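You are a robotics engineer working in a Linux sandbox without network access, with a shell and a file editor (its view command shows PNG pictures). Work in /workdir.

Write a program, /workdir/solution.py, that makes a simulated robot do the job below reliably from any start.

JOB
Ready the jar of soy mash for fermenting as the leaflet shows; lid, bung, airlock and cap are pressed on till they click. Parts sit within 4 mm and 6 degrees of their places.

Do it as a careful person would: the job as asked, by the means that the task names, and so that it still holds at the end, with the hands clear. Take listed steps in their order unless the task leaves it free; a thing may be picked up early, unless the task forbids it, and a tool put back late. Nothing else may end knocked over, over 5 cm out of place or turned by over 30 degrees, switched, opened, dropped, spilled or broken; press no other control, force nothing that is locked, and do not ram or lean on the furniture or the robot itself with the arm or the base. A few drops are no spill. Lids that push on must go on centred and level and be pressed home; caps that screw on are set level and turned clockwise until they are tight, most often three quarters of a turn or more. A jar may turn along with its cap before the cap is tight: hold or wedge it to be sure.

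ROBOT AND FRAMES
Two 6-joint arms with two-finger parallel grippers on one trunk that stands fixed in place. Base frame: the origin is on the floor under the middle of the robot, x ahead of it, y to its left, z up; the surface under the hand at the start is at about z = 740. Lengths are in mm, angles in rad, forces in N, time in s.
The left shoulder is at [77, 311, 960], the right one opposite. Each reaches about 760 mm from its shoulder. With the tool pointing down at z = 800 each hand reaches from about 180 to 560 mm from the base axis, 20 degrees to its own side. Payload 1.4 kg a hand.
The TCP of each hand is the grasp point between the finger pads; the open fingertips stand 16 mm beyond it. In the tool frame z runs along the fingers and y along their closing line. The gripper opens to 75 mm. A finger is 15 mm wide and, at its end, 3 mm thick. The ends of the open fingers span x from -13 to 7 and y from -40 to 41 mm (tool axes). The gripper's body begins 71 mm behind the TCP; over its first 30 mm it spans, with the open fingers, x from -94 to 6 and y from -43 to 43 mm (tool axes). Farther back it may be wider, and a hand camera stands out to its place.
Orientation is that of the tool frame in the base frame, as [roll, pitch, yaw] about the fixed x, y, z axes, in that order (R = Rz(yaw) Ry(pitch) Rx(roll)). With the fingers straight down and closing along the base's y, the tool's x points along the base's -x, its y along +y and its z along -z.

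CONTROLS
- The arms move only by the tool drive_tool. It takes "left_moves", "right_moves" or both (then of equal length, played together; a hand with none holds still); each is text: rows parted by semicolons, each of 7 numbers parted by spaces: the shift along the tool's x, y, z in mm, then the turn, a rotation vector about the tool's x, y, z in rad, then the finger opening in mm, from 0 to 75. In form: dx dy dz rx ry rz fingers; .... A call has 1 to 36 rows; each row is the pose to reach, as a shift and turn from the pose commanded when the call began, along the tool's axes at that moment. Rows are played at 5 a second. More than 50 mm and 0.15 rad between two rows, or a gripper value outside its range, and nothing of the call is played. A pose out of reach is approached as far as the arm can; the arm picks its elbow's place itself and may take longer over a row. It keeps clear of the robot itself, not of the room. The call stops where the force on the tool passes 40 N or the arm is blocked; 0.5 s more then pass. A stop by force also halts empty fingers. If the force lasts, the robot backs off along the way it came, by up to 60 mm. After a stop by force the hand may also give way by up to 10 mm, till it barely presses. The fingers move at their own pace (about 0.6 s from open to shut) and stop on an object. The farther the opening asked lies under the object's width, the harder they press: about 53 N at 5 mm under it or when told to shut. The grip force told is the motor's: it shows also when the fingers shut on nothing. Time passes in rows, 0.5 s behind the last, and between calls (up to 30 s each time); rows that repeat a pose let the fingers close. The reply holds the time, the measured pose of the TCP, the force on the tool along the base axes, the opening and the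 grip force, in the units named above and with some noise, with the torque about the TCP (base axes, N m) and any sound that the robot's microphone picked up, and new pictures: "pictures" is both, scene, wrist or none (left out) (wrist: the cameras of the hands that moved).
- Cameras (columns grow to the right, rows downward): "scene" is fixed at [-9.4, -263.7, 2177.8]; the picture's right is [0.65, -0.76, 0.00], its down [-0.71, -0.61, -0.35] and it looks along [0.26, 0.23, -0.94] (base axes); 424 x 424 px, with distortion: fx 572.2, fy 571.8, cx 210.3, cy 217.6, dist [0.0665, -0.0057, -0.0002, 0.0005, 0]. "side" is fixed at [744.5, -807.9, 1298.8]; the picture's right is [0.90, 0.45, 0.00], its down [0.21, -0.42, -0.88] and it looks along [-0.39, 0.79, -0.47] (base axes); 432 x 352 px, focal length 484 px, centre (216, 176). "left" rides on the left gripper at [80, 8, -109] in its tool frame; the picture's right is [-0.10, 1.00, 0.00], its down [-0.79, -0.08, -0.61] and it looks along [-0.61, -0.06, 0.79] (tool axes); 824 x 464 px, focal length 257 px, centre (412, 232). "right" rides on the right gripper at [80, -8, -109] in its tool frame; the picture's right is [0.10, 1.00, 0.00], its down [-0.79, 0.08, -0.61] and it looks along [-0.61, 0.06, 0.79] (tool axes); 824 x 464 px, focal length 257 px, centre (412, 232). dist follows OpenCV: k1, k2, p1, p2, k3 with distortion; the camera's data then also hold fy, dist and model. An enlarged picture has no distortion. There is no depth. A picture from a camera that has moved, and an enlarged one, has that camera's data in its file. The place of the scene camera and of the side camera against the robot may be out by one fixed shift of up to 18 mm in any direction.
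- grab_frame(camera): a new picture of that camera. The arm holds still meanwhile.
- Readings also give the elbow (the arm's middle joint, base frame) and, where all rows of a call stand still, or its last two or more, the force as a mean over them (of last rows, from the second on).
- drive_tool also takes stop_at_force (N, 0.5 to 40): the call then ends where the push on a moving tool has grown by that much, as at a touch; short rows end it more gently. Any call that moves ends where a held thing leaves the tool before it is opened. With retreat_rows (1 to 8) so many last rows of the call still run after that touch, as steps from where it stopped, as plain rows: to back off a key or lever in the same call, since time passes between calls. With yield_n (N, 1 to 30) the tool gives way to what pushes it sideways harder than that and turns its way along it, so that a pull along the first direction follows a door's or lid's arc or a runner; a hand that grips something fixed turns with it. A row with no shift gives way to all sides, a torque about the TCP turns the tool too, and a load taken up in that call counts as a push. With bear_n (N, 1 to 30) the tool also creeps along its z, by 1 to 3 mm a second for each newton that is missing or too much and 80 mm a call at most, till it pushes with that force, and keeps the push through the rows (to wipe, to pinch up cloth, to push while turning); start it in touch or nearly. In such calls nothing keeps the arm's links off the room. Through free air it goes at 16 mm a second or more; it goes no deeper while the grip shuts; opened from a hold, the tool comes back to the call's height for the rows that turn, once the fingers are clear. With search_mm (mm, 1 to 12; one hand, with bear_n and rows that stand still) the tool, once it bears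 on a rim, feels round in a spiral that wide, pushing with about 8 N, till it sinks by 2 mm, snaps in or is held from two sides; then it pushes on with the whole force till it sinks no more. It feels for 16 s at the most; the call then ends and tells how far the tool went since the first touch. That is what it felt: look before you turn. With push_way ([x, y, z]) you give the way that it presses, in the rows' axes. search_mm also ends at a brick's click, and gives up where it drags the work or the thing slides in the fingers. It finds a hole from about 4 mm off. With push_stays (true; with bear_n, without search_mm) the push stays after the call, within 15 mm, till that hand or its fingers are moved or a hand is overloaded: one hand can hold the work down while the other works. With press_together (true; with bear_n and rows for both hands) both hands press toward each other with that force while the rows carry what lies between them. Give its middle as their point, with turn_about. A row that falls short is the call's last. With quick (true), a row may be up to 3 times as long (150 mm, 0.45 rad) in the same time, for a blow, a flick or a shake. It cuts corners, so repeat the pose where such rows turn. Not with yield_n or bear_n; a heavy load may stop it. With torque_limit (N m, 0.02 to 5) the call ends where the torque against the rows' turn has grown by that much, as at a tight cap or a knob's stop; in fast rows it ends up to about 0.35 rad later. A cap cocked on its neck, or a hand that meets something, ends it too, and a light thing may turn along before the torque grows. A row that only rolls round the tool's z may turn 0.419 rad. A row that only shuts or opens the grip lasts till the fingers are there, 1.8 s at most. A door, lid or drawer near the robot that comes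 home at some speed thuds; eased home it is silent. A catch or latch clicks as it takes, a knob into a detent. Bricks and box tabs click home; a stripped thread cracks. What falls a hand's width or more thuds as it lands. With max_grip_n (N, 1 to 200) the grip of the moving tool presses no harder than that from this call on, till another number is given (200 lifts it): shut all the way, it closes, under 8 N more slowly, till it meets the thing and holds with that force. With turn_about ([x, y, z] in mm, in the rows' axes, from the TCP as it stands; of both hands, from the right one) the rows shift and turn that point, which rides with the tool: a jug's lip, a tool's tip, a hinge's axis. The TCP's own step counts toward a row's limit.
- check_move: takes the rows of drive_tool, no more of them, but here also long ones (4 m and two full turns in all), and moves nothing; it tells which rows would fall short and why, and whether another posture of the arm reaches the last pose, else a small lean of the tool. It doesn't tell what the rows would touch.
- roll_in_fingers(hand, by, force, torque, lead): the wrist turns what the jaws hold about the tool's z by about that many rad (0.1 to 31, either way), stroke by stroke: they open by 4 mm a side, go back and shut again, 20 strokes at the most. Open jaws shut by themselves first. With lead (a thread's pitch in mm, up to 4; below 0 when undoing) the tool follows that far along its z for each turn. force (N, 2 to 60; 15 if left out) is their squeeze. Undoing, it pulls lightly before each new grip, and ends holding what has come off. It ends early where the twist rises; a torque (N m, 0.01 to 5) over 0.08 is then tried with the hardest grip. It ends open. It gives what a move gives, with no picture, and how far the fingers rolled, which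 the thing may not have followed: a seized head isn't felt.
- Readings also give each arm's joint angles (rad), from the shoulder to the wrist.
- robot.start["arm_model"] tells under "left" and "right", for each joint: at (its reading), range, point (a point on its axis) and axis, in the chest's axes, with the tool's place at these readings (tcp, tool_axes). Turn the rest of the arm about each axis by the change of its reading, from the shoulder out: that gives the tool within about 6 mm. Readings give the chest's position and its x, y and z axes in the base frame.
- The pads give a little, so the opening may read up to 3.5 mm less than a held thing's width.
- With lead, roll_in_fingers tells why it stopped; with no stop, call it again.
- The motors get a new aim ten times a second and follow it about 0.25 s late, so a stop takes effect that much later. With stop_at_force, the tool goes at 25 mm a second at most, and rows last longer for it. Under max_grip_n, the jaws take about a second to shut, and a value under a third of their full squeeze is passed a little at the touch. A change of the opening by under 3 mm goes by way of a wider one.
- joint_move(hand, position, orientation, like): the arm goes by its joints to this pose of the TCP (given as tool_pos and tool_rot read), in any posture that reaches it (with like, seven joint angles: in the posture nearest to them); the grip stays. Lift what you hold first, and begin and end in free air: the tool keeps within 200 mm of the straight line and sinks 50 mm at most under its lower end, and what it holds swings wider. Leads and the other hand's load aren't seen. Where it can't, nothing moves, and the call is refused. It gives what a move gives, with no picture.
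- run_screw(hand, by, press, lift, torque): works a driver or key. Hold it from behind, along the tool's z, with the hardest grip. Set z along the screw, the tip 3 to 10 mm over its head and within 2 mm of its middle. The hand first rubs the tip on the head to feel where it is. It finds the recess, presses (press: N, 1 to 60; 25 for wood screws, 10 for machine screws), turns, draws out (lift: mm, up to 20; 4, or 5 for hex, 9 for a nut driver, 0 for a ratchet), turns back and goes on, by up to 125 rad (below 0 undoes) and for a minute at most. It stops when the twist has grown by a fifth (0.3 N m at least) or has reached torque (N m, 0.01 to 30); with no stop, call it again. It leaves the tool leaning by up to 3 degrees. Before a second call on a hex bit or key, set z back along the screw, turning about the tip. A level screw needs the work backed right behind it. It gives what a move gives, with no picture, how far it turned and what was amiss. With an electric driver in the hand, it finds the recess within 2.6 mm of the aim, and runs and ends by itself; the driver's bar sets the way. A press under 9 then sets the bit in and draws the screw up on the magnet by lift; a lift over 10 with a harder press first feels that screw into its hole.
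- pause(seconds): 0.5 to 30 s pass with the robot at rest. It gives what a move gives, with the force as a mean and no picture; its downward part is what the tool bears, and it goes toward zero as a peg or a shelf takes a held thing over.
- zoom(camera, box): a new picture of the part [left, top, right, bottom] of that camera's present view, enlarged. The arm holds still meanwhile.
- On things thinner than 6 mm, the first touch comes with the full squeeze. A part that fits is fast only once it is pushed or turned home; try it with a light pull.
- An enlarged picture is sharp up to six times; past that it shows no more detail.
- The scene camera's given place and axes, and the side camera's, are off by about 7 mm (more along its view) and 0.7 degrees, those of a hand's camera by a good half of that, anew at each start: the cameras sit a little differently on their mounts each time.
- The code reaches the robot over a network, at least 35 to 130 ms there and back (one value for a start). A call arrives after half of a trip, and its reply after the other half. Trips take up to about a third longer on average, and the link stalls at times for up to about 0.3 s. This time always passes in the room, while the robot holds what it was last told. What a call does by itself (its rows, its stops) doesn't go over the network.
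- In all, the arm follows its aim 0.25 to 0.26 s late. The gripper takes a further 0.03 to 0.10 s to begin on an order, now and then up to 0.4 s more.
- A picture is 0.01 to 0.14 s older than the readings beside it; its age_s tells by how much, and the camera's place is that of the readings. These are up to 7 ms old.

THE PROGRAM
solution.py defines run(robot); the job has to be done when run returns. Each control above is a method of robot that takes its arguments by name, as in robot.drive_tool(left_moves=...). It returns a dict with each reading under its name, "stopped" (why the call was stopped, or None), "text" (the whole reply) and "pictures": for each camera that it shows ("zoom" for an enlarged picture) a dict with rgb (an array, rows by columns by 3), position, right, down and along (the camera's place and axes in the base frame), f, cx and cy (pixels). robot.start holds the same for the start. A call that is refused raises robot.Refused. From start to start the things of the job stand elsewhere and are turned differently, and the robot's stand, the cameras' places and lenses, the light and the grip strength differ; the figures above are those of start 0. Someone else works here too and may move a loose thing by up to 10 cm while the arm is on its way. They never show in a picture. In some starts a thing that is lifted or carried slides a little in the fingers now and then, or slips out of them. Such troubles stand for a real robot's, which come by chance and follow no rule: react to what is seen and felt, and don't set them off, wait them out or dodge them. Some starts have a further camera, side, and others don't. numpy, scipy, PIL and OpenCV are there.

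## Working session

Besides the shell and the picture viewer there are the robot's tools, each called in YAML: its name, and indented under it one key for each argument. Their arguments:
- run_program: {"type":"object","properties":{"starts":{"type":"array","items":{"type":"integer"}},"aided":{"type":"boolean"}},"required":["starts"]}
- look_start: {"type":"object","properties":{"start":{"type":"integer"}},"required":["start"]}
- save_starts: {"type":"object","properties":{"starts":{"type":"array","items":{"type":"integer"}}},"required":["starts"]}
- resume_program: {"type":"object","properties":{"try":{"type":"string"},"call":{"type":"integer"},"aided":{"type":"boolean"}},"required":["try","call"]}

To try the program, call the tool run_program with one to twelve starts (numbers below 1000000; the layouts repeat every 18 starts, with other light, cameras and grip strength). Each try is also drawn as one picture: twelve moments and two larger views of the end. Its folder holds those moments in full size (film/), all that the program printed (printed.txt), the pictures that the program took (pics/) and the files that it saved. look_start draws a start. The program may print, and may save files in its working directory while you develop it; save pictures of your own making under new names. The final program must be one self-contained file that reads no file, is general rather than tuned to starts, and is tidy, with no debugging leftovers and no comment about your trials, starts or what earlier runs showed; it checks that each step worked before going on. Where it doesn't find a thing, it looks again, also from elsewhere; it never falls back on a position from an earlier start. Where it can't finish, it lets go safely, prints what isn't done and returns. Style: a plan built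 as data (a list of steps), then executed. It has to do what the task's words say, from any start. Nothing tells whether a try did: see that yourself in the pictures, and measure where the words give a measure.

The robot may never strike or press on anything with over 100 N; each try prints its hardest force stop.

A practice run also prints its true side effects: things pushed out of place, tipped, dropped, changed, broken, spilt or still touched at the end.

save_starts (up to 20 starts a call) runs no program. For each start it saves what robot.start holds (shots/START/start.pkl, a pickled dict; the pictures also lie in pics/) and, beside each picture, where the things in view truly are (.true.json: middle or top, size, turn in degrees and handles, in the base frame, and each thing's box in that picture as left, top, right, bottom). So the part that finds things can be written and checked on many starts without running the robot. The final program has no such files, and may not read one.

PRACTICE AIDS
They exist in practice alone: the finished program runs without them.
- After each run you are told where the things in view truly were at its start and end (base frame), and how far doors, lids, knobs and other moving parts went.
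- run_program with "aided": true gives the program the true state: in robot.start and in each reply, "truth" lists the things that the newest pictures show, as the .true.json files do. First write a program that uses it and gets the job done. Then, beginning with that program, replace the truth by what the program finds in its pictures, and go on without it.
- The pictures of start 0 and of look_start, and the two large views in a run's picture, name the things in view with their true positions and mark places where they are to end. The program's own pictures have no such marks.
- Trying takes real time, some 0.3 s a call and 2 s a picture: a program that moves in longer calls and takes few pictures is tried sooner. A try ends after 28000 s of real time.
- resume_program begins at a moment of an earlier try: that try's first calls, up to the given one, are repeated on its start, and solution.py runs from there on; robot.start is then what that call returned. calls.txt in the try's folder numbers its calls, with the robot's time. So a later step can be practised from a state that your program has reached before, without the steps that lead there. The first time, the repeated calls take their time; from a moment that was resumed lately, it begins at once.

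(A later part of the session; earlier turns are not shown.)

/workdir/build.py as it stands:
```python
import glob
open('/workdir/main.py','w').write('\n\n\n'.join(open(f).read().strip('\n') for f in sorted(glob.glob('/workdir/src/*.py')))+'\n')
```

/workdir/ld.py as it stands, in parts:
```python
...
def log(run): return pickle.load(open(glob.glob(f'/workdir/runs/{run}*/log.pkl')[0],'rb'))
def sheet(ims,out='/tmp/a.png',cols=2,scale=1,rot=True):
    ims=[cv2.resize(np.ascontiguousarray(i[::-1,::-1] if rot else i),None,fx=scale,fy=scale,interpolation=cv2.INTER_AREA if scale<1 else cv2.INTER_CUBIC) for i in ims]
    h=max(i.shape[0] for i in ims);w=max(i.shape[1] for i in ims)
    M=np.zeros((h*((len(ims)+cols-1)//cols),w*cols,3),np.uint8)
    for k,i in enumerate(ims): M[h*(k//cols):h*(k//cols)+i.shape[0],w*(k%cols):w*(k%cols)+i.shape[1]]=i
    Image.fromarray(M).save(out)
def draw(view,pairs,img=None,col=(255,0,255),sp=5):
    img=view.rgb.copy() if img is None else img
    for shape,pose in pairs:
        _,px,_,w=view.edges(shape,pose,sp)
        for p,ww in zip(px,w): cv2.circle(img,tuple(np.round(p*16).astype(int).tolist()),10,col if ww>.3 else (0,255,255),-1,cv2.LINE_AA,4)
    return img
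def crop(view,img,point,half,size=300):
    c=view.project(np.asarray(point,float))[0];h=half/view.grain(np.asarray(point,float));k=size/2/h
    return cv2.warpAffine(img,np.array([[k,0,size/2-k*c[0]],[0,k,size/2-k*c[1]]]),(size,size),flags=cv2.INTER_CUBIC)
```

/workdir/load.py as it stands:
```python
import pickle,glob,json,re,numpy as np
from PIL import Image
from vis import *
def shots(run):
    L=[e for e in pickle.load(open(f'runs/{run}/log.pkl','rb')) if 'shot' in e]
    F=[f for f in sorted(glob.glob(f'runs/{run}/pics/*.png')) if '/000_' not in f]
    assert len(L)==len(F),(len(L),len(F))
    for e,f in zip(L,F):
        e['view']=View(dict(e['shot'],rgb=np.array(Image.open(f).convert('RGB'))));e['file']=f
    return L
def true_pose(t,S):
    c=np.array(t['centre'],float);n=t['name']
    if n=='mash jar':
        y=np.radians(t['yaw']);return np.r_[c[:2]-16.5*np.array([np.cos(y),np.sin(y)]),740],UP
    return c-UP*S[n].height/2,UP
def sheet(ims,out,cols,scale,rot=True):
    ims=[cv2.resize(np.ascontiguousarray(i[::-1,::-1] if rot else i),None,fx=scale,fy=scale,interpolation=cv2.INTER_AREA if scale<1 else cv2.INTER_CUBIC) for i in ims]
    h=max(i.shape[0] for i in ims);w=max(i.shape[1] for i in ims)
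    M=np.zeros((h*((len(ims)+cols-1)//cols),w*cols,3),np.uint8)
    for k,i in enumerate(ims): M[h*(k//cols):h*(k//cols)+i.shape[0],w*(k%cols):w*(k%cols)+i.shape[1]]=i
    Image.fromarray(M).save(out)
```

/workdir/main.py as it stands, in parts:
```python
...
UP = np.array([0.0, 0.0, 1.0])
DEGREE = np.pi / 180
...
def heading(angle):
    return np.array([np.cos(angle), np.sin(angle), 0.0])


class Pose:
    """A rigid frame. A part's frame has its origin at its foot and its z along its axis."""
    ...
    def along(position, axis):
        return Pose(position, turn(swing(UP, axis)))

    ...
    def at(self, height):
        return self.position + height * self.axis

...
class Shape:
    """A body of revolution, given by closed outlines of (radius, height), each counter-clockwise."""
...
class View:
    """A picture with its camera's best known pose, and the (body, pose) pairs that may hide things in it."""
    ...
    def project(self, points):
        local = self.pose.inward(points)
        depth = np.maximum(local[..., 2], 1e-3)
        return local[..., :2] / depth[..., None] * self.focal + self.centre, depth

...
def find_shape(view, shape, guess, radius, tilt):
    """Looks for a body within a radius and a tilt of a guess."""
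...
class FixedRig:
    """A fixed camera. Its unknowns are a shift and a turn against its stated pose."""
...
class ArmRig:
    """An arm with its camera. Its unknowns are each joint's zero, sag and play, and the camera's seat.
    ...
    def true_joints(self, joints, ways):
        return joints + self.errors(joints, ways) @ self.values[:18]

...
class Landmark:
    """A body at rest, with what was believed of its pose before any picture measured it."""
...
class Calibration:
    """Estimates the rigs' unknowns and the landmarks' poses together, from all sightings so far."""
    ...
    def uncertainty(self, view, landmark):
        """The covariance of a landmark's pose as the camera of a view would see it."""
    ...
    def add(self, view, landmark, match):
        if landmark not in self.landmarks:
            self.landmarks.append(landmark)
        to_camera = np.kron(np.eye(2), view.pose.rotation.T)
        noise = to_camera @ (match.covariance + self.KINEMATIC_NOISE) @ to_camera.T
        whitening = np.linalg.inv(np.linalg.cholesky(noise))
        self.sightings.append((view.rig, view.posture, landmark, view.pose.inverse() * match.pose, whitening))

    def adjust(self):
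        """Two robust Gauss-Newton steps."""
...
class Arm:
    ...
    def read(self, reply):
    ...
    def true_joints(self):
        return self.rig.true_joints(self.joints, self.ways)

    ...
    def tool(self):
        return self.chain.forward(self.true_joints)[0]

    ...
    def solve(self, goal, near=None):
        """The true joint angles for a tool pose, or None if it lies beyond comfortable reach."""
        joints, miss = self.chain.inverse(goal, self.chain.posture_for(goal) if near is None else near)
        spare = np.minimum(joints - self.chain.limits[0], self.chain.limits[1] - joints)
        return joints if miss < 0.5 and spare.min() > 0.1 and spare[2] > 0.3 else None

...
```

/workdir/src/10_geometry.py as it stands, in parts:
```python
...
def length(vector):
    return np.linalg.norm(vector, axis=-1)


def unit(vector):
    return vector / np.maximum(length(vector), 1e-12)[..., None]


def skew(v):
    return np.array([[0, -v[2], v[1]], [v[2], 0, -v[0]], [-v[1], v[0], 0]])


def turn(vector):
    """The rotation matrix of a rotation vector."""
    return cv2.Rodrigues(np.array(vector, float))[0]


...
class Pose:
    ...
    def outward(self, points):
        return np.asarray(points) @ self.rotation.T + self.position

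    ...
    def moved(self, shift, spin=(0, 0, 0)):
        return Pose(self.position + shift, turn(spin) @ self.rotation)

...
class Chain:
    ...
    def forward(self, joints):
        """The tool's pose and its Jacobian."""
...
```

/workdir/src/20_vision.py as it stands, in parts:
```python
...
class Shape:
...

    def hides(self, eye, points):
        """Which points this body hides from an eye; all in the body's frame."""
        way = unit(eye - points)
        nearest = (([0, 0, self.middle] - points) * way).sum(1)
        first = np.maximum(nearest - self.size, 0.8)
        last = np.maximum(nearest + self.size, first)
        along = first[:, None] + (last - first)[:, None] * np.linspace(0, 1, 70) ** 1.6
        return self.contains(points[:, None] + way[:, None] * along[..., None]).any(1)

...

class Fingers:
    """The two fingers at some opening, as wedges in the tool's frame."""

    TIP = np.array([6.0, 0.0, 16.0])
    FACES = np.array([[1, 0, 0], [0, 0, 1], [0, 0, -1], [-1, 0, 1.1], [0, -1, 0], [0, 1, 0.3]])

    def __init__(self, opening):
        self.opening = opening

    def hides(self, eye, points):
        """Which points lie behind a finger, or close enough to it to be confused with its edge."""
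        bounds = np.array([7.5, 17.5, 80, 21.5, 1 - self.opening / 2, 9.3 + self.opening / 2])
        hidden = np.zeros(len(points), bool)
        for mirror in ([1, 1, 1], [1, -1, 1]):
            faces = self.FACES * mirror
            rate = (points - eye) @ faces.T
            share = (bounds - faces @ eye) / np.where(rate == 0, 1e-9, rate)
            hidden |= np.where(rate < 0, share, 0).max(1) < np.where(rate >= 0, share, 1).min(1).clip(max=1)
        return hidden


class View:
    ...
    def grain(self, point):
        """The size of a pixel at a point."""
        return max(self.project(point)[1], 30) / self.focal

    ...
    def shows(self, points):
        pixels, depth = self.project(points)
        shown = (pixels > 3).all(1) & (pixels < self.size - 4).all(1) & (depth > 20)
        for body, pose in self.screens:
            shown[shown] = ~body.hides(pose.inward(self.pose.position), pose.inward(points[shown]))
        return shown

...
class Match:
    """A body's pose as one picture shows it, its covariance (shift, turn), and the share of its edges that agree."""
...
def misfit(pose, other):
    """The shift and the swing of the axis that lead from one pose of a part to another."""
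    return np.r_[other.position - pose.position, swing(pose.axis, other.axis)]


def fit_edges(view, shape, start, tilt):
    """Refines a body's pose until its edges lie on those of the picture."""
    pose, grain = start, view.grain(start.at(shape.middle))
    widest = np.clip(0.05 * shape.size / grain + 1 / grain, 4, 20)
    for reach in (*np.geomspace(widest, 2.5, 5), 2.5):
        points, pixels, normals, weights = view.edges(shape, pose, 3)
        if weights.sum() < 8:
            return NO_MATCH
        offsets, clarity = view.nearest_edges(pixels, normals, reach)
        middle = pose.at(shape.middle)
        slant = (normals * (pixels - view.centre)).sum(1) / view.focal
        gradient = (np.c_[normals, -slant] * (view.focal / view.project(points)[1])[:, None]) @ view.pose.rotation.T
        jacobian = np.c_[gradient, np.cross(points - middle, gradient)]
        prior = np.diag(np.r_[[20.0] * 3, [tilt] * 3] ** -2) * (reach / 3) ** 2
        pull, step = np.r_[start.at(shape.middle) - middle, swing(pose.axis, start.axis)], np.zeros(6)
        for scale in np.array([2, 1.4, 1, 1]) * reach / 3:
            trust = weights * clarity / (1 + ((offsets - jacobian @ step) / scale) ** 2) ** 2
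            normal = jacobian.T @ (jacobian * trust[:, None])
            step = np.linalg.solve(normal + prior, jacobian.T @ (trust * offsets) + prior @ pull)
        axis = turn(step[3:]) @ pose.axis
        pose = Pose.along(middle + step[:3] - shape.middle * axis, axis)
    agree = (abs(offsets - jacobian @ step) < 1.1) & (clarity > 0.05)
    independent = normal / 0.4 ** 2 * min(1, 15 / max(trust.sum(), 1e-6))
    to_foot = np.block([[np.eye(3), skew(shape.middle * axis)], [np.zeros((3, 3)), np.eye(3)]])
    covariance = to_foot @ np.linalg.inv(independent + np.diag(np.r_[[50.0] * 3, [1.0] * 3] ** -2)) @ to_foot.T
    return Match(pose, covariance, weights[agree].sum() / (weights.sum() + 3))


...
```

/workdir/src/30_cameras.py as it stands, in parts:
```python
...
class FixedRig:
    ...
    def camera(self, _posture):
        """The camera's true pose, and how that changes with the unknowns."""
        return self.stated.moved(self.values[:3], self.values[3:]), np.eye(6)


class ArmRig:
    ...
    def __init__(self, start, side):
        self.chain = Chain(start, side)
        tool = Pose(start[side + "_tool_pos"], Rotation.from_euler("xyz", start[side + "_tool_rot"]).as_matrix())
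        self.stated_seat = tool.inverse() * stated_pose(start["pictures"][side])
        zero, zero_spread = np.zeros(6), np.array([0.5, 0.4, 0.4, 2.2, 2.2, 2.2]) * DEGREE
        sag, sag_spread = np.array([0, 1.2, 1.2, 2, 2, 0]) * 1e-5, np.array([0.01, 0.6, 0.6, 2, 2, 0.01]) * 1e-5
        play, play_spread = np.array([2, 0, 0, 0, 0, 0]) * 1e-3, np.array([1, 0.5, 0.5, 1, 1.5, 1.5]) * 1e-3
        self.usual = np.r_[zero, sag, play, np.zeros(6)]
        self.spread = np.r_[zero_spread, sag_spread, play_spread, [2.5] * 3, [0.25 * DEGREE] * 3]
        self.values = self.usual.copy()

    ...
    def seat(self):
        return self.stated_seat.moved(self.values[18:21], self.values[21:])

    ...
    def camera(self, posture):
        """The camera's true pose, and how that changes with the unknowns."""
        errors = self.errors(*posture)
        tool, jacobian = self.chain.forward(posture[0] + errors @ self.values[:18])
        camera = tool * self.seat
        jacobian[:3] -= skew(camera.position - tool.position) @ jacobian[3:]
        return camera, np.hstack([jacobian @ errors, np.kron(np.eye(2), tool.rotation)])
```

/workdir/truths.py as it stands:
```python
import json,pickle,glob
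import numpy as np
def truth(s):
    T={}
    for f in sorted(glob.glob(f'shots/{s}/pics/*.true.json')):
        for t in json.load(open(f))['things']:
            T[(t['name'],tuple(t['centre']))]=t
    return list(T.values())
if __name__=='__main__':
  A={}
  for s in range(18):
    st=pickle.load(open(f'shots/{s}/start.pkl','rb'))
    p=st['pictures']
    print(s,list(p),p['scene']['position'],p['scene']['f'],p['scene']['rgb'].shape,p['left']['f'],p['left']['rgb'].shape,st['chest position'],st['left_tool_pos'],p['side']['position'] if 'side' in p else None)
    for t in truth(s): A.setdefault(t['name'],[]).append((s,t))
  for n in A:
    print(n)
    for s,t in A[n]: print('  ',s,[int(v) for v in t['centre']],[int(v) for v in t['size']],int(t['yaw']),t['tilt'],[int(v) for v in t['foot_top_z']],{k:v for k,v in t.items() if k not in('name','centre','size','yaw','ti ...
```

View /tmp/a.png

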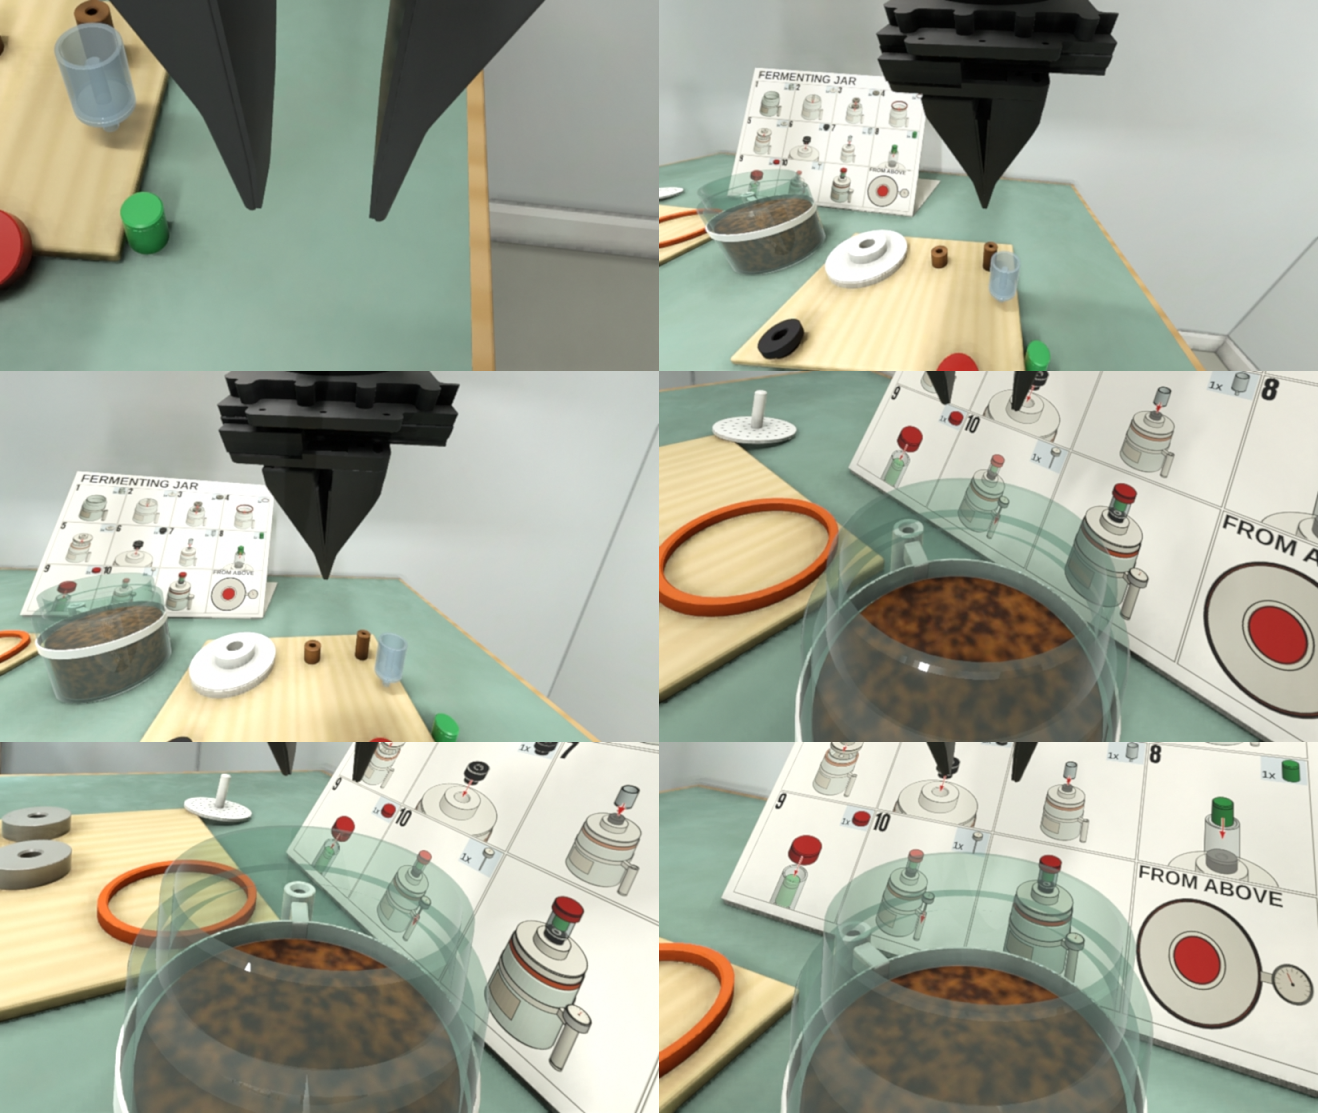

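```bash
cd /workdir; cat shapes.py; cat dims.py | head -70
```

```text
from vis import Shape
O={
'pressing plate':[(0,0),(41.5,0),(41.5,5),(6,5),(6,46),(5,47),(0,47)],
'stoneware weight':[(7.5,0),(27,0),(27,16),(7.5,16),(7.5,0)],
'sealing ring':[(48,0),(54,0),(54,9),(48,9),(48,0)],
'jar lid':[(10.5,10),(48,10),(48,0),(52.5,0),(52.5,13),(51.5,14),(24,14),(24,30),(10.5,30),(10.5,10)],
'bored bung':[(5,0),(10,0),(10,10),(15,10),(15,22),(5,22),(5,0)],
'airlock':[(0,0),(4.5,0),(4.5,18),(17,18),(17,66),(14,66),(14,21),(0,21)],
'airlock float':[(0,0),(11,0),(11,27),(10,28),(0,28)],
'airlock cap':[(0,10),(18,10),(18,0),(21,0),(21,13),(20,14),(0,14)],
'dial thermometer':[(0,0),(1,0),(2.5,3),(2.5,55),(16,55),(16,67),(15,68),(0,68)],
'mash jar':[(54.3,66),(54.3,75)],
}
S={k:Shape(v) for k,v in O.items()}
S['mash jar']=Shape(O['mash jar'],solid=[(0,0),(53,0),(53,75),(0,75)])
from load import *
from kin import *
from ba import skew
from truths import truth
np.set_printoptions(suppress=True,precision=2,linewidth=220)
def true_views(s):
    run=f'006_start{s}';L=[e for e in shots(run) if e['name']=='cal'];P,R,X,H,c=pickle.load(open(f'runs/{run}/ba.pkl','rb'))
    st=pickle.load(open(f'shots/{s}/start.pkl','rb'));K={h:Kin(st,h) for h in('left','right')}
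    P0=np.array([e['view'].pos for e in L]);R0=np.array([e['view'].rot for e in L])
    for it in range(3):
        y=np.c_[P-P0,logr(R@R0.transpose(0,2,1))];m=len(L);A=np.zeros((m,6,31))
        for i,e in enumerate(L):
            p,RR,Jm=K[e['h']].fk(e['q'],True);o=7+12*(e['h']=='left');Jm[:3]+=np.cross(Jm[3:].T,P0[i]-p).T
            A[i,:3,:3]=np.eye(3);A[i,:3,3:6]=-skew(P0[i]-[450,0,750]);A[i,3:,3:6]=np.eye(3);A[i,:3,6]=P0[i]-[450,0,750]
            A[i,:,o:o+6]=Jm;A[i,:3,o+6:o+9]=RR;A[i,3:,o+9:o+12]=RR
        sig=np.r_[[30]*3,[.1]*3,.05,np.tile(np.r_[[.01]*3,[.05]*3,[3]*3,[.006]*3],2)]
        w=np.where((c>60)[:,None],1/np.array([1,1,1,.004,.004,.004]),0)
        Aw=(A*w[...,None]).reshape(-1,31);x=np.linalg.solve(Aw.T@Aw+np.diag(sig**-2.),Aw.T@(y*w).ravel())
        G=rv(-x[3:6]);P=(P-[450,0,750]-x[:3])@G.T/(1+x[6])+[450,0,750];R=G@R
    for e,p,r in zip(L,P,R): e['view'].pos,e['view'].rot=p,r
    return [e for e,k in zip(L,c) if k>80]
def shapefit(make,p0,sig,groups,solid=None,reaches=(5,4,3,3,2.5,2.5,2,2,2,2),skip=()):
    p=np.array(p0,float);poses=[[g[0].copy(),g[1].copy()] for g in groups];n=len(p)
    for reach in reaches:
        sh=Shape(make(*p),solid(*p) if solid else None,skip);D=np.array([np.array(make(*(p+np.eye(n)[i])),float)-sh.outline for i in range(n)])
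        D=np.concatenate([D,D[:,-1:]],1)
        Js,rs,ws=[],[],[]
        for gi,(g,(b,a)) in enumerate(zip(groups,poses)):
            F=frame_of(a)
            for v in g[2]:
                P,T,I,O=sh.edges(b,a,v.pos,np.linalg.norm(b-v.pos)/v.f*3);uv,nn,gr,ok,L=image_edges(v,P,T)
                if ok.sum()<8: continue
                off,w=find_edges(v,uv[ok],nn[ok],reach);P,gr,I=P[ok],gr[ok],I[ok]
                rad=unit((P-b)-np.outer((P-b)@a,a));k=I[:,0].astype(int);t=I[:,1,None]
                d=D[:,k]*(1-t)+D[:,k+1]*t
                Jm=np.zeros((len(P),n+5*len(groups)));Jm[:,:n]=(d[...,0]*(rad*gr).sum(1)+d[...,1]*(gr@a)).T
                Jm[:,n+5*gi:n+5*gi+5]=np.c_[gr,np.cross(P-b,gr)@F[:,:2]]
                Js.append(Jm);rs.append(off);ws.append(w*L[ok].clip(0,1))
        pr=np.diag(np.r_[np.array(sig,float)**-2,np.tile([.001]*3+[10]*2,len(groups))])
        x,H=robust(np.vstack(Js),np.concatenate(rs),np.concatenate(ws),reach/3,pr,np.r_[p0-p,np.zeros(5*len(groups))])
        p=p+x[:n]
        for gi,ps in enumerate(poses):
            d=x[n+5*gi:n+5*gi+5];ps[0]=ps[0]+d[:3];ps[1]=rv(frame_of(ps[1])[:,:2]@d[3:])@ps[1]
    return p,poses,sh
M={
'pressing plate':(lambda R,H,t,r,c:[(0,0),(R,0),(R,t-c),(R-c,t),(r,t),(r,H-1),(r-1,H),(0,H)],[41.5,47,5,6,.3],[.001,1,1,1,.001]),
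'stoneware weight':(lambda R,H,r,c,c2:[(r,0),(R-c,0),(R,c),(R,H-c),(R-c,H),(r+c2,H),(r,H-c2),(r,0)],[27,16,7,.6,1],[.001,1,1,.3,.3]),
'sealing ring':(lambda R,H,r:[(r,0),(R,0),(R,H),(r,H),(r,0)],[54,9,47.5],[.001,1,1]),
'jar lid':(lambda R,H,t,k,r,c,c2:[(r,10),(48,10),(48,0),(R,0),(R,t-c),(R-c,t),(k,t),(k,H),(r+c2,H),(r,H-c2),(r,10)],[52.5,30,14.5,23,9.5,1,1],[.001,1,1,1,1,.3,.3]),
'bored bung':(lambda R,H,t,k,r,c:[(r,0),(k,0),(k,t),(R,t),(R,H),(r+c,H),(r,H-c),(r,0)],[15,22,10,9.7,4.7,1],[.001,1,1,1,1,.3]),
'airlock':(lambda R,H,t,k,r:[(0,0),(k,0),(k,t),(R,t),(R,H),(r,H),(r,t+3),(0,t+3)],[17,66,20,4.5,14],[.001,1,1,1,1]),
'airlock float':(lambda R,H,c:[(0,0),(R,0),(R,H-c),(R-c,H),(0,H)],[11,28,1],[.001,1,.3]),
'airlock cap':(lambda R,H,c:[(0,10),(18,10),(18,0),(R,0),(R,H-c),(R-c,H),(0,H)],[21,14,1],[.001,1,.3]),
'dial thermometer':(lambda R,H,t,r,c,tp:[(0,0),(1,0),(r,tp),(r,t),(R-c,t),(R,t+c),(R,H-c),(R-c,H),(0,H)],[16,68,55,2.5,1,3],[.001,1,1,1,.3,1]),
}
if __name__=='__main__':
  F=pickle.load(open('fits004.pkl','rb'));V={e['file']:e['view'] for s in(0,6) for e in shots(f'004_start{s}')};ims=[]
  for n,(mk,p0,sg) in M.items():
    G=[]
    for s,nn,f,b,a in F:
        if nn!=n or (n,s)==('stoneware weight',6): continue
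        sh=Shape(mk(*p0));v=V[f];mid=b+a*sh.height/2;c=[]
        for k in range(9):
            a1=rv(frame_of(a)[:,:2]@[np.cos(k*.785),np.sin(k*.785)]*0.13*(k>0))@a
            sc,b1=locate(sh,mid-a1*sh.height/2,a1,v,10,(.95,1,1.05));c.append(fit(sh,b1,a1,[v]))
        b,a,q=max(c,key=lambda x:x[2]);G.append((b,a,[v]))
    p,poses,sh=shapefit(mk,p0,sg,G,reaches=(8,6,5,4,3,3,2.5,2.5,2,2));print(n,p,[np.degrees(a[:2]) for b,a in poses])
    for s in(0,1):
      if G[2*s:]: print('    ',shapefit(mk,p,sg,[(b,a,g[2]) for (b,a),g in zip(poses,G)][2*s:2*s+2])[0])
    v=G[1][2][0];b,a=poses[1];im=v.rgb.astype(np.uint8).copy();draw(im,v,sh,b,a);u=v.project(b+a*sh.height/2)[0].astype(int)
```

```bash
cd /workdir; cat > src/25_shapes.py <<'E'
# ---------------------------------------------------------------------------------- the parts' shapes

def tube(inner, outer, low, high):
    return [(inner, low), (outer, low), (outer, high), (inner, high)]


JAR = Shape(tube(52.5, 54.0, 65, 73), tube(0, 50, 5, 70))
SLEEVE = Shape(tube(2.8, 8, 10, 75.5))
PLATE = Shape([(0, 0), (39.5, 0), (41.5, 2), (41.5, 5), (6, 5), (6, 46), (5, 47), (0, 47)])
WEIGHT = Shape([(6.9, 0), (27, 0), (27, 16), (7.9, 16), (6.9, 15)])
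RING = Shape([(49.2, 0), (54, 0), (54, 9), (48.2, 9), (48.2, 1)])
LID = Shape([(10.3, 10), (48, 10), (48, 0), (52.5, 0), (52.5, 14), (25, 14), (25, 30), (11.1, 30), (10.3, 29.2)])
BUNG = Shape([(4.9, 0), (9.2, 0), (10, 0.8), (10, 11), (15, 11), (15, 22), (5.5, 22), (4.9, 21.4)])
AIRLOCK = Shape([(0, 0), (3.35, 0), (4.55, 1.2), (4.55, 20.6), (17, 20.6), (17, 66), (14, 66), (14, 24), (0, 24)])
FLOAT = Shape([(0, 0), (11, 0), (11, 27), (10, 28), (0, 28)])
CAP = Shape([(0, 10), (18, 10), (18, 0), (21, 0), (21, 13), (20, 14), (0, 14)])
THERMOMETER = Shape([(0, 0), (1, 0), (2.5, 3.5), (2.5, 54), (15, 54), (16, 55), (16, 66.2), (15, 67.2), (0, 67.2)])
E
python3 build.py; cat >> ld.py <<'E'
from main import *
SH={'mash jar':JAR,'pressing plate':PLATE,'stoneware weight':WEIGHT,'sealing ring':RING,'jar lid':LID,'bored bung':BUNG,'airlock':AIRLOCK,'airlock float':FLOAT,'airlock cap':CAP,'dial thermometer':THERMOMETER}
def rough(t):
    c=np.array(t['centre'],float);sh=SH[t['name']]
    if t['name']=='mash jar': return Pose(np.r_[(c-16.5*heading(t['yaw']*DEGREE))[:2],740])
    if t['tilt']>170: return Pose.along(c+UP*sh.height/2,-UP)
    return Pose(c-UP*sh.height/2)
E
cat > t1.py <<'E'
from ld import *
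d=log(sys.argv[1]);st=d['start'];rigs={'scene':FixedRig(st['pictures']['scene']),'left':ArmRig(st,'left'),'right':ArmRig(st,'right')}
C=Calibration(list(rigs.values()));v=View(d['over'],rigs['scene']);M=[];img=v.rgb.copy()
for t in st['truth']:
    if t['name'] not in SH: continue
    sh=SH[t['name']];t0=time.time();m=find_shape(v,sh,rough(t),30,(t['tilt']>2 and t['tilt']<40)*.35)
    print(t['name'],t['tilt'],'q %.2f'%m.quality,m.pose.position-rough(t).position,'tilt %.1f'%(m.pose.tilt/DEGREE),np.sqrt(np.diag(m.covariance))*[1,1,1,57,57,57],'%.2fs'%(time.time()-t0))
    L=Landmark(rough(t),30,.3 if t['name']=='mash jar' else 5,.001 if t['name']=='mash jar' else .3);C.add(v,L,m);M.append((t,sh,L));draw(v,[(sh,m.pose)],img)
C.adjust();print(rigs['scene'].values*[1,1,1,57,57,57])
sheet([crop(v,img,L.pose.at(sh.middle),sh.size*1.3,260) for t,sh,L in M],cols=6,rot=False)
E
python3 t1.py 019_start100
```

```text
mash jar 0 q 0.78 [-21.11   6.2   24.22] tilt 2.4 [ 1.    0.47  1.81  2.19  0.59 56.96] 0.14s
pressing plate 8 q 0.82 [-3.03  2.73 -5.23] tilt 8.1 [ 1.94  0.94  3.6   7.99  0.43 56.44] 0.31s
stoneware weight 0 q 0.84 [  2.11   5.62 -12.69] tilt 1.4 [ 1.38  0.82  3.69  1.75  1.13 56.98] 0.05s
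stoneware weight 0 q 0.88 [  3.36   5.58 -19.91] tilt 0.3 [ 1.32  0.57  3.55  1.26  1.08 57.  ] 0.06s
sealing ring 0 q 0.97 [-3.11  2.17 -1.82] tilt 0.6 [ 1.43  0.24  3.15  0.83  0.57 57.  ] 0.10s
airlock float 0 q 0.75 [ -2.94  -6.56 -15.88] tilt 0.9 [ 2.57  3.65  7.96  1.06  1.04 56.99] 0.04s
dial thermometer 180 q 0.85 [ -3.2   -1.82 -21.81] tilt 179.3 [ 1.29  1.88  6.75  0.52  0.56 57.  ] 0.07s
jar lid 0 q 0.92 [-4.57  1.12 -5.02] tilt 0.3 [ 1.23  0.73  2.64  0.59  0.51 57.  ] 0.11s
bored bung 0 q 0.92 [-5.27  1.44 -5.37] tilt 0.9 [ 1.97  1.52  6.03  1.44  1.29 56.99] 0.05s
airlock 0 q 0.95 [-5.83 -1.06 -5.84] tilt 1.0 [ 1.9   2.14  4.97  0.57  1.   56.99] 0.07s
airlock cap 25 q 0.86 [ -0.56  -5.23 -16.63] tilt 21.8 [ 1.35  1.73  4.17 20.95  3.04 52.98] 0.25s
[ 5.21 -0.71  6.8  -0.03  0.25  0.04]
```

View /tmp/a.png

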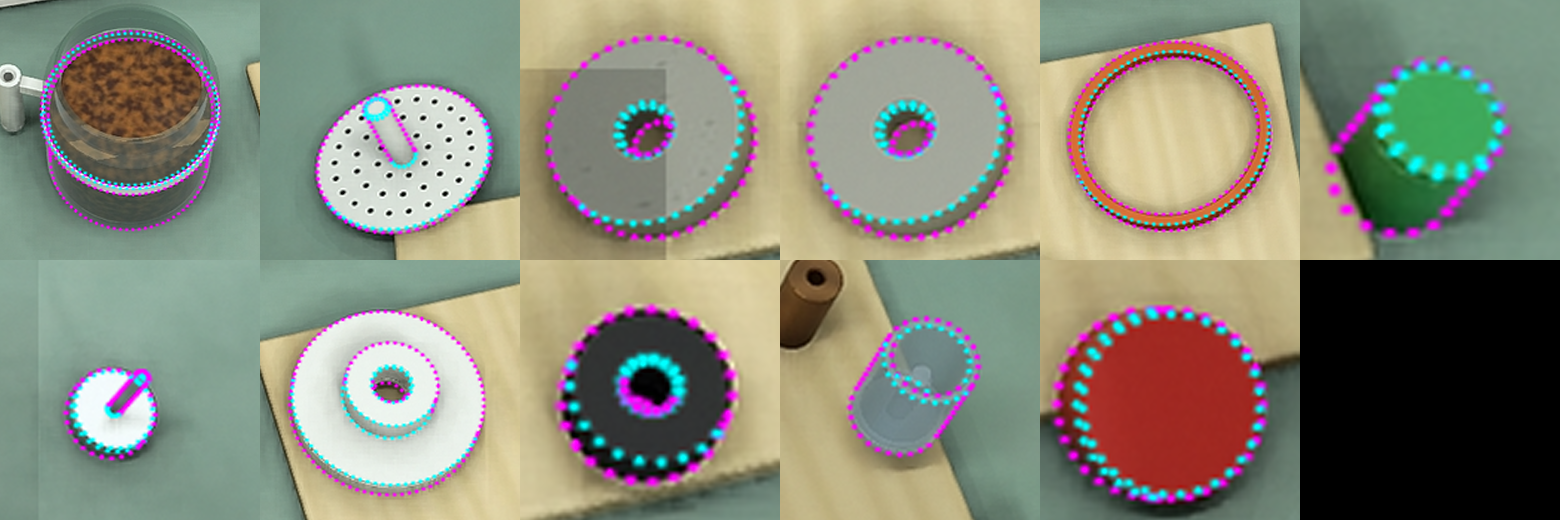

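```bash
cd /workdir; python3 - <<'E'
s=open('src/20_vision.py').read()
s=s.replace("""    return Match(pose, covariance, weights[agree]""","""    mistaken_size = (middle - view.pose.position) * (0.3 * grain + 0.05) / shape.radius
    covariance[:3, :3] += np.outer(mistaken_size, mistaken_size)
    return Match(pose, covariance, weights[agree]""")
open('src/20_vision.py','w').write(s)
E
python3 build.py
cat > t2.py <<'E'
from ld import *
def calib(run,verbose=True):
  d=log(run);st=d['start'];rigs={'scene':FixedRig(st['pictures']['scene']),'left':ArmRig(st,'left'),'right':ArmRig(st,'right')}
  C=Calibration(list(rigs.values()));v=View(d['over'],rigs['scene']);M=[]
  for t in st['truth']:
    if t['name'] not in SH or 40<t['tilt']<170: continue
    sh=SH[t['name']];m=find_shape(v,sh,rough(t),30,(t['tilt']>2 and t['tilt']<40)*.35)
    flat=t['tilt'] in(0,180)
    L=Landmark(rough(t),.6 if flat else 3,.4 if flat else 5,.003 if flat else .3);M.append((t,sh,L))
    if sh is not JAR:C.add(v,L,m)
  C.adjust()
  V=[]
  for s in d['shots']:
    if s['tag']=='tips': continue
    for rep in range(2):
      v=View(s['pic'],rigs[s['side']],(s['joints'],s['ways']));v.screens=[(Fingers(s['width']),rigs[s['side']].chain.forward(rigs[s['side']].true_joints(s['joints'],s['ways']))[0])]
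      if rep: C.sightings=C.sightings[:n]
      n=len(C.sightings)
      for t,sh,L in M:
        if sh is JAR: continue
        mid=L.pose.at(sh.middle)
        if not v.shows(mid+np.array([[1,0,0],[-1,0,0],[0,1,0],[0,-1,0]])*sh.radius*.6).all() or v.grain(mid)>sh.size/12: continue
        u=C.uncertainty(v,L);m=find_shape(v,sh,L.pose,min(3*np.sqrt(np.linalg.eigvalsh(u[:3,:3]).max()),45),0)
        e=misfit(L.pose,m.pose);chi=e@np.linalg.solve(u+m.covariance,e)
        if verbose and rep: print(s['side'],s['tag'],t['name'],'q %.2f'%m.quality,'chi %.0f'%chi,e[:3]@v.pose.rotation,e[3:5]*57)
        if m.quality>.55 and chi<40: C.add(v,L,m)
      C.adjust()
  for s in d['shots']:
    s['view']=View(s['pic'],rigs[s['side']],(s['joints'],s['ways']))
  return d,rigs,C,M
if __name__=='__main__':
  d,rigs,C,M=calib(sys.argv[1])
  for k in('left','right'):
    r=rigs[k];print(k,r.values[:6]*57,r.values[6:12]*1e5,r.values[12:18]*1e3,r.values[18:21],r.values[21:]*57)
E
python3 t2.py 019_start100
```

```text
left cal pressing plate q 0.86 chi 1 [ 0.42 -0.69  1.97] [0.01 0.81]
left cal stoneware weight q 0.90 chi 1 [ 0.2   0.15 -0.02] [-0.12  0.8 ]
left cal stoneware weight q 0.90 chi 1 [-0.27 -1.11  2.31] [-0.56  0.01]
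left cal sealing ring q 0.98 chi 4 [-0.76 -1.73  3.04] [-0.19  0.75]
left cal jar lid q 0.85 chi 4 [-2.78 -0.86  2.4 ] [-0.22  0.99]
left cal sealing ring q 0.98 chi 10 [ 2.43 -1.72  1.13] [-0.21  0.6 ]
left cal jar lid q 0.85 chi 2 [-1.12 -0.68  3.63] [-0.6  0.3]
left cal bored bung q 0.94 chi 1 [-1.94 -0.39  2.24] [-0.31  0.47]
left cal airlock q 0.77 chi 1 [ 2.43 -0.22 -3.89] [0.49 0.72]
left cal airlock cap q 0.88 chi 1 [-10.27  -2.28  10.27] [ 0.56 -0.7 ]
left cal pressing plate q 0.87 chi 0 [ 0.98 -0.85  2.2 ] [ 0.17 -0.33]
left cal stoneware weight q 0.93 chi 1 [ 1.94 -2.39  3.27] [-0.14 -0.03]
left cal stoneware weight q 0.93 chi 0 [ 0.42 -1.17  1.37] [-0.04  0.16]
left cal sealing ring q 0.98 chi 2 [-0.57 -1.99  2.98] [ 0.08 -0.16]
left cal jar lid q 0.91 chi 4 [-4.25 -2.91  3.66] [-0.15  0.06]
left jar jar lid q 0.79 chi 7 [0.4  1.34 0.36] [-0.4   0.49]
left jar jar lid q 0.74 chi 3 [ 0.5   0.9  -0.55] [-0.27  0.3 ]
left jar jar lid q 0.85 chi 2 [0.21 0.5  0.25] [-0.31  0.25]
left jar jar lid q 0.71 chi 2 [ 0.77  0.53 -0.22] [-0.2   0.16]
left jar jar lid q 0.74 chi 8 [ 0.37 -0.83 -0.11] [-0.2   0.79]
left jar airlock q 0.83 chi 9 [-4.37 -0.45  7.18] [-0.73  0.84]
right cal airlock float q 0.80 chi 1 [-1.27 -4.39  5.5 ] [ 0.18 -0.02]
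right cal jar lid q 0.79 chi 2 [ 0.38 -0.85  0.72] [0.59 0.4 ]
right cal bored bung q 0.89 chi 2 [ 4.42 -3.2   4.29] [-0.06  0.6 ]
right cal airlock q 0.84 chi 2 [-0.73 -2.01  3.66] [-0.61  0.18]
right cal pressing plate q 0.84 chi 2 [ 6.97  0.7  10.84] [-0.8   0.34]
right cal stoneware weight q 0.91 chi 1 [ 9.85 -0.27  9.8 ] [0.06 0.03]
right cal stoneware weight q 0.89 chi 2 [ 9.69 -0.93 10.19] [0.67 0.62]
right cal sealing ring q 0.68 chi 2 [ 5.36 -1.09  8.94] [0.08 0.22]
right cal jar lid q 0.75 chi 2 [-0.56 -0.47 -0.99] [0.33 0.22]
right cal jar lid q 0.74 chi 1 [0.13 0.06 0.49] [0.13 0.26]
right cal airlock q 0.81 chi 8 [-3.12 -6.93 12.05] [-0.56 -0.58]
right jar pressing plate q 0.83 chi 0 [ 0.21  0.25 -0.13] [0.07 0.17]
right jar sealing ring q 0.76 chi 2 [-0.12 -0.09 -0.28] [0.4  0.08]
right jar pressing plate q 0.84 chi 4 [-1.68  0.19 -0.11] [0.05 0.23]
right jar sealing ring q 0.76 chi 4 [-1.1  -0.12 -0.04] [0.37 0.15]
right jar pressing plate q 0.81 chi 17 [-2.77  0.41  1.11] [0.12 0.08]
right jar sealing ring q 0.77 chi 8 [-1.79 -0.02  0.51] [0.31 0.08]
right jar pressing plate q 0.84 chi 1 [-0.69 -0.35 -0.91] [-0.06  0.15]
right jar sealing ring q 0.76 chi 1 [ 0.13 -0.53  0.01] [0.18 0.1 ]
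right jar pressing plate q 0.74 chi 0 [-0.35 -0.05 -0.55] [0.08 0.15]
right jar stoneware weight q 0.85 chi 3 [ 4.13 -0.72  5.88] [0.37 0.36]
right jar stoneware weight q 0.87 chi 3 [ 3.23 -0.93  4.41] [0.54 0.44]
right jar sealing ring q 0.79 chi 3 [-0.56 -0.4  -1.39] [0.14 0.24]
left [ 0.89 -0.85 -0.16 -2.25  0.51  0.58] [ 0.    2.12  1.1   0.96  1.61 -0.  ] [ 1.68 -0.18 -0.09  0.08  0.21 -1.29] [  7.1    1.68 -10.88] [ 0.39 -0.46 -0.03]
right [ 0.7  -0.42 -0.18 -1.27  2.07  0.35] [0.   1.61 1.14 1.92 1.23 0.  ] [ 1.    0.02 -0.3   0.03 -0.46 -0.78] [ 0.42  2.51 -0.94] [ 0.25 -0.29 -0.05]
```

```bash
cd /workdir; python3 - <<'E'
from ld import *
ims=[]
for run in('019_start100','019_start104'):
  d=log(run)
  for s in d['shots']:
    if s['tag']=='tips':
        r=ArmRig(d['start'],s['side']);v=View(s['pic'],r,(s['joints'],s['ways']));v.pose=r.seat;im=v.rgb.copy()
        for sg in(1,-1):
            p=v.project(np.array([6,sg*(s['width']/2+1.5),16]))[0];cv2.circle(im,tuple(p.astype(int).tolist()),4,(255,0,255),-1)
        ims.append(im);print(s['width'],s['pic']['f'])
sheet(ims,cols=4,scale=.45,rot=False)
E
```

```text
74.8 945.6
20.5 945.6
75.1 945.6
19.9 945.6
74.9 945.6
19.7 945.6
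74.9 945.6
19.9 945.6
```

View /tmp/a.png

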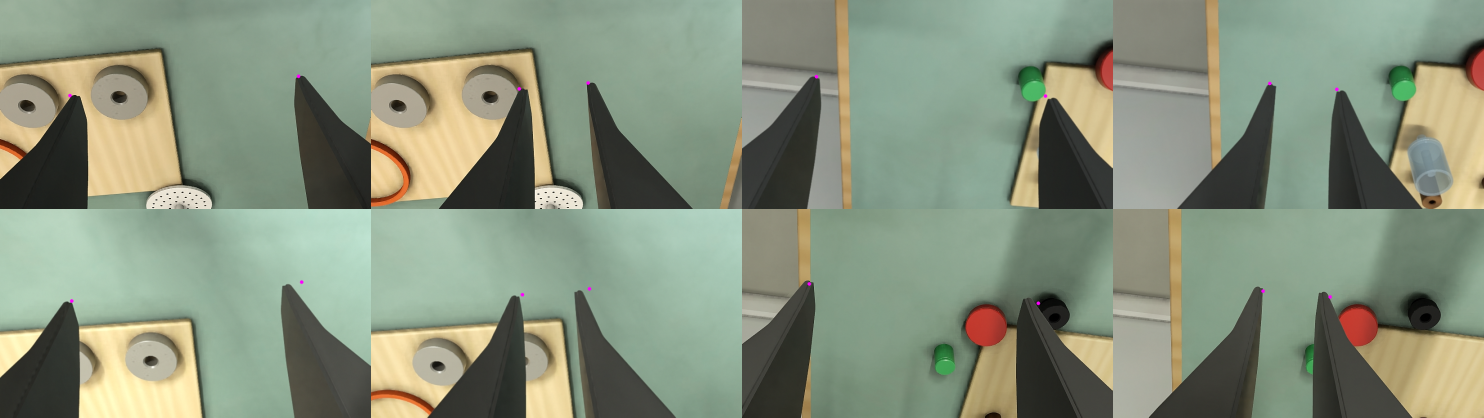

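```bash
cd /workdir; python3 - <<'E'
s=open('src/20_vision.py').read()
a=s.index('class Fingers:');b=s.index('    def hides(self, eye, points):\n        """Which points lie behind a finger')
s=s[:a]+'''class Fingers:
    """The two fingers at some opening, as wedges in the tool's frame."""

    FACES = np.array([[1, 0, 0], [0, 0, 1], [0, 0, -1], [-1, 0, 1.1], [0, -1, 0], [0, 1, 0.3]])

    def __init__(self, opening):
        self.opening = opening

    def section(self, side, back):
        """The four corners of one finger's cross-section, so far back from its tip."""
        return np.array([[x, side * (self.opening / 2 + y), 16 - back]
                         for x in (6, -2 - 0.95 * back) for y in (0, 3 + 0.27 * back)])

'''+s[b:]
s+='''

def find_fingertips(view, tool, opening):
    """By how much the camera must shift to see the fingertips where the picture has them, or None."""
    shade = np.log(view.rgb.mean(2, dtype=np.float32) + 20)
    normal, moment = np.zeros((3, 3)), np.zeros(3)
    for side in (1, -1):
        corners = tool.outward(np.vstack([Fingers(opening).section(side, back) for back in (0, 9, 20)]))
        pixels, tip = view.project(corners)[0], corners[:2].mean(0)
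        rim = int(1.2 / view.grain(tip)) + 1
        low, high = (pixels[:8].min(0) - rim).astype(int), (pixels[:8].max(0) + rim).astype(int)
        inside = np.zeros((high - low)[::-1], np.uint8)
        cv2.fillConvexPoly(inside, np.round(cv2.convexHull((pixels - low).astype(np.float32)) * 16).astype(np.int32), 1, shift=4)
        disc = cv2.getStructuringElement(cv2.MORPH_ELLIPSE, (2 * rim + 1,) * 2)
        within, around = inside - cv2.erode(inside, disc), cv2.dilate(inside, disc) - inside
        contrast = cv2.matchTemplate(shade, (around / around.sum() - within / within.sum()).astype(np.float32), cv2.TM_CCORR)
        rows, columns = np.indices(contrast.shape)
        contrast[np.hypot(columns - low[0], rows - low[1]) * view.grain(tip) > 12] = 0
        _, best, _, place = cv2.minMaxLoc(contrast)
        if best < 0.3:
            return None
        ray = unit(view.ray(view.project(tip)[0] + place - low))
        across = np.eye(3) - np.outer(ray, ray)
        normal, moment = normal + across, moment + across @ (tip - view.pose.position)
    shift = np.linalg.solve(normal, moment)
    return shift if length(shift) < 20 else None
'''
open('src/20_vision.py','w').write(s)
s=open('src/30_cameras.py').read()
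s=s.replace("self.stated_seat = tool","self.rough_seat = tool").replace("[2.5] * 3, [0.25 * DEGREE] * 3]","[0.5] * 3, [0.3 * DEGREE] * 3]")
s=s.replace("return self.stated_seat.moved(self.values[18:21], self.values[21:])","return Pose(self.values[18:21], turn(self.values[21:])) * self.rough_seat")
s=s.replace("""        jacobian[:3] -= skew(camera.position - tool.position) @ jacobian[3:]
        return camera, np.hstack([jacobian @ errors, np.kron(np.eye(2), tool.rotation)])""","""        effect = np.hstack([jacobian @ errors, np.kron(np.eye(2), tool.rotation)])
        effect[:3] -= skew(camera.position - tool.position) @ effect[3:]
        return camera, effect""")
open('src/30_cameras.py','w').write(s)
s=open('t2.py').read()
s=s.replace("    if s['tag']=='tips': continue\n","""    if s['tag']=='tips':
      r=rigs[s['side']];tool=r.chain.forward(r.true_joints(s['joints'],s['ways']))[0];sh=find_fingertips(View(s['pic'],r,(s['joints'],s['ways'])),tool,s['width'])
      if verbose: print('tips',s['side'],s['width'],sh@tool.rotation)
      if s['width']>70: r.rough_seat=r.rough_seat.moved(sh@tool.rotation)
      continue
""")
open('t2.py','w').write(s)
E
python3 build.py; python3 t2.py 019_start100 | grep -E "^tips|^left \[|^right \[|ring"; python3 t2.py 019_start104 | grep -E "^tips|^left \[|^right \[|ring"
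```

```text
tips left 74.8 [ 2.29 -1.04 -2.87]
tips left 20.5 [-0.13 -0.01  0.81]
left cal sealing ring q 0.98 chi 5 [-0.82 -2.    3.45] [-0.2   0.82]
left cal sealing ring q 0.98 chi 9 [ 2.27 -1.69  1.22] [-0.2   0.65]
left cal sealing ring q 0.98 chi 3 [-0.4  -2.61  4.06] [0.05 0.05]
tips right 75.1 [-1.47 -0.59  3.91]
tips right 19.9 [0.13 0.17 2.19]
right cal sealing ring q 0.68 chi 4 [ 5.7  -1.41  9.62] [0.08 0.47]
right jar sealing ring q 0.76 chi 3 [ 0.2  -0.04  0.04] [0.42 0.31]
right jar sealing ring q 0.76 chi 4 [-0.89 -0.1   0.49] [0.37 0.33]
right jar sealing ring q 0.77 chi 8 [-1.65 -0.09  0.88] [0.29 0.25]
right jar sealing ring q 0.76 chi 1 [ 0.28 -0.59  0.33] [0.18 0.24]
right jar sealing ring q 0.79 chi 2 [ 0.07 -0.53  0.37] [0.1  0.37]
left [ 0.4  -1.91 -0.16 -0.78  0.21  0.2 ] [ 0.    1.51  1.21  2.14  2.9  -0.  ] [ 1.89  0.15  0.29 -1.55  2.99 -1.09] [ 0.84  0.14 -1.04] [ 0.64 -0.47 -0.04]
right [ 0.82 -0.83 -0.54 -0.51  1.93  0.57] [0.   2.32 1.15 2.78 2.66 0.  ] [ 1.03  0.18 -0.39  0.02 -0.14 -1.7 ] [ 0.61  0.56 -0.77] [ 0.23 -0.25 -0.14]
tips left 74.9 [ 4.47  3.73 -5.17]
tips left 19.7 [ 0.24 -0.25  1.6 ]
left cal sealing ring q 0.94 chi 3 [-0.68 -0.14  3.28] [ 0.02 -1.03]
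left cal sealing ring q 0.98 chi 32 [-3.2   0.03  4.54] [-0.02 -0.94]
left cal sealing ring q 0.94 chi 1 [-0.38 -0.82  3.25] [-0.04 -0.32]
tips right 74.9 [ 5.47  1.52 -2.87]
tips right 19.9 [-2.79  0.28 -2.35]
right cal sealing ring q 0.73 chi 8 [-15.08   1.79  -9.41] [-0.88  0.05]
right cal sealing ring q 0.77 chi 4 [ 3.9  -0.12  5.88] [0.51 0.64]
right cal sealing ring q 0.76 chi 3 [10.75 -1.91  8.1 ] [0.36 0.16]
right jar sealing ring q 0.72 chi 5 [ 0.54  0.61 -1.53] [0.54 0.31]
right jar sealing ring q 0.71 chi 4 [-0.26  0.32 -1.05] [0.55 0.32]
right jar sealing ring q 0.71 chi 4 [-0.12 -0.36 -1.07] [0.44 0.33]
right jar sealing ring q 0.72 chi 3 [-0.28 -0.08 -0.94] [0.39 0.32]
right jar sealing ring q 0.62 chi 1 [0.16 0.22 0.83] [-0.16 -0.07]
right jar sealing ring q 0.68 chi 5 [ 1.71 -0.91  2.89] [0.48 0.01]
left [-0.79  0.37 -0.97  1.72 -1.17 -1.12] [0.   1.32 1.01 3.91 1.62 0.  ] [ 0.69 -0.73  0.37 -0.47 -1.03  2.11] [-0.41 -0.53 -0.18] [-0.5   0.66  0.17]
right [-0.51 -0.49 -1.38  1.34 -0.9  -4.16] [ 0.    2.8   0.97  3.52  4.45 -0.  ] [ 0.8  -0.35  0.09  1.44 -0.1  -0.32] [ 0.04  0.91 -1.01] [-0.15  0.89 -0.33]
```

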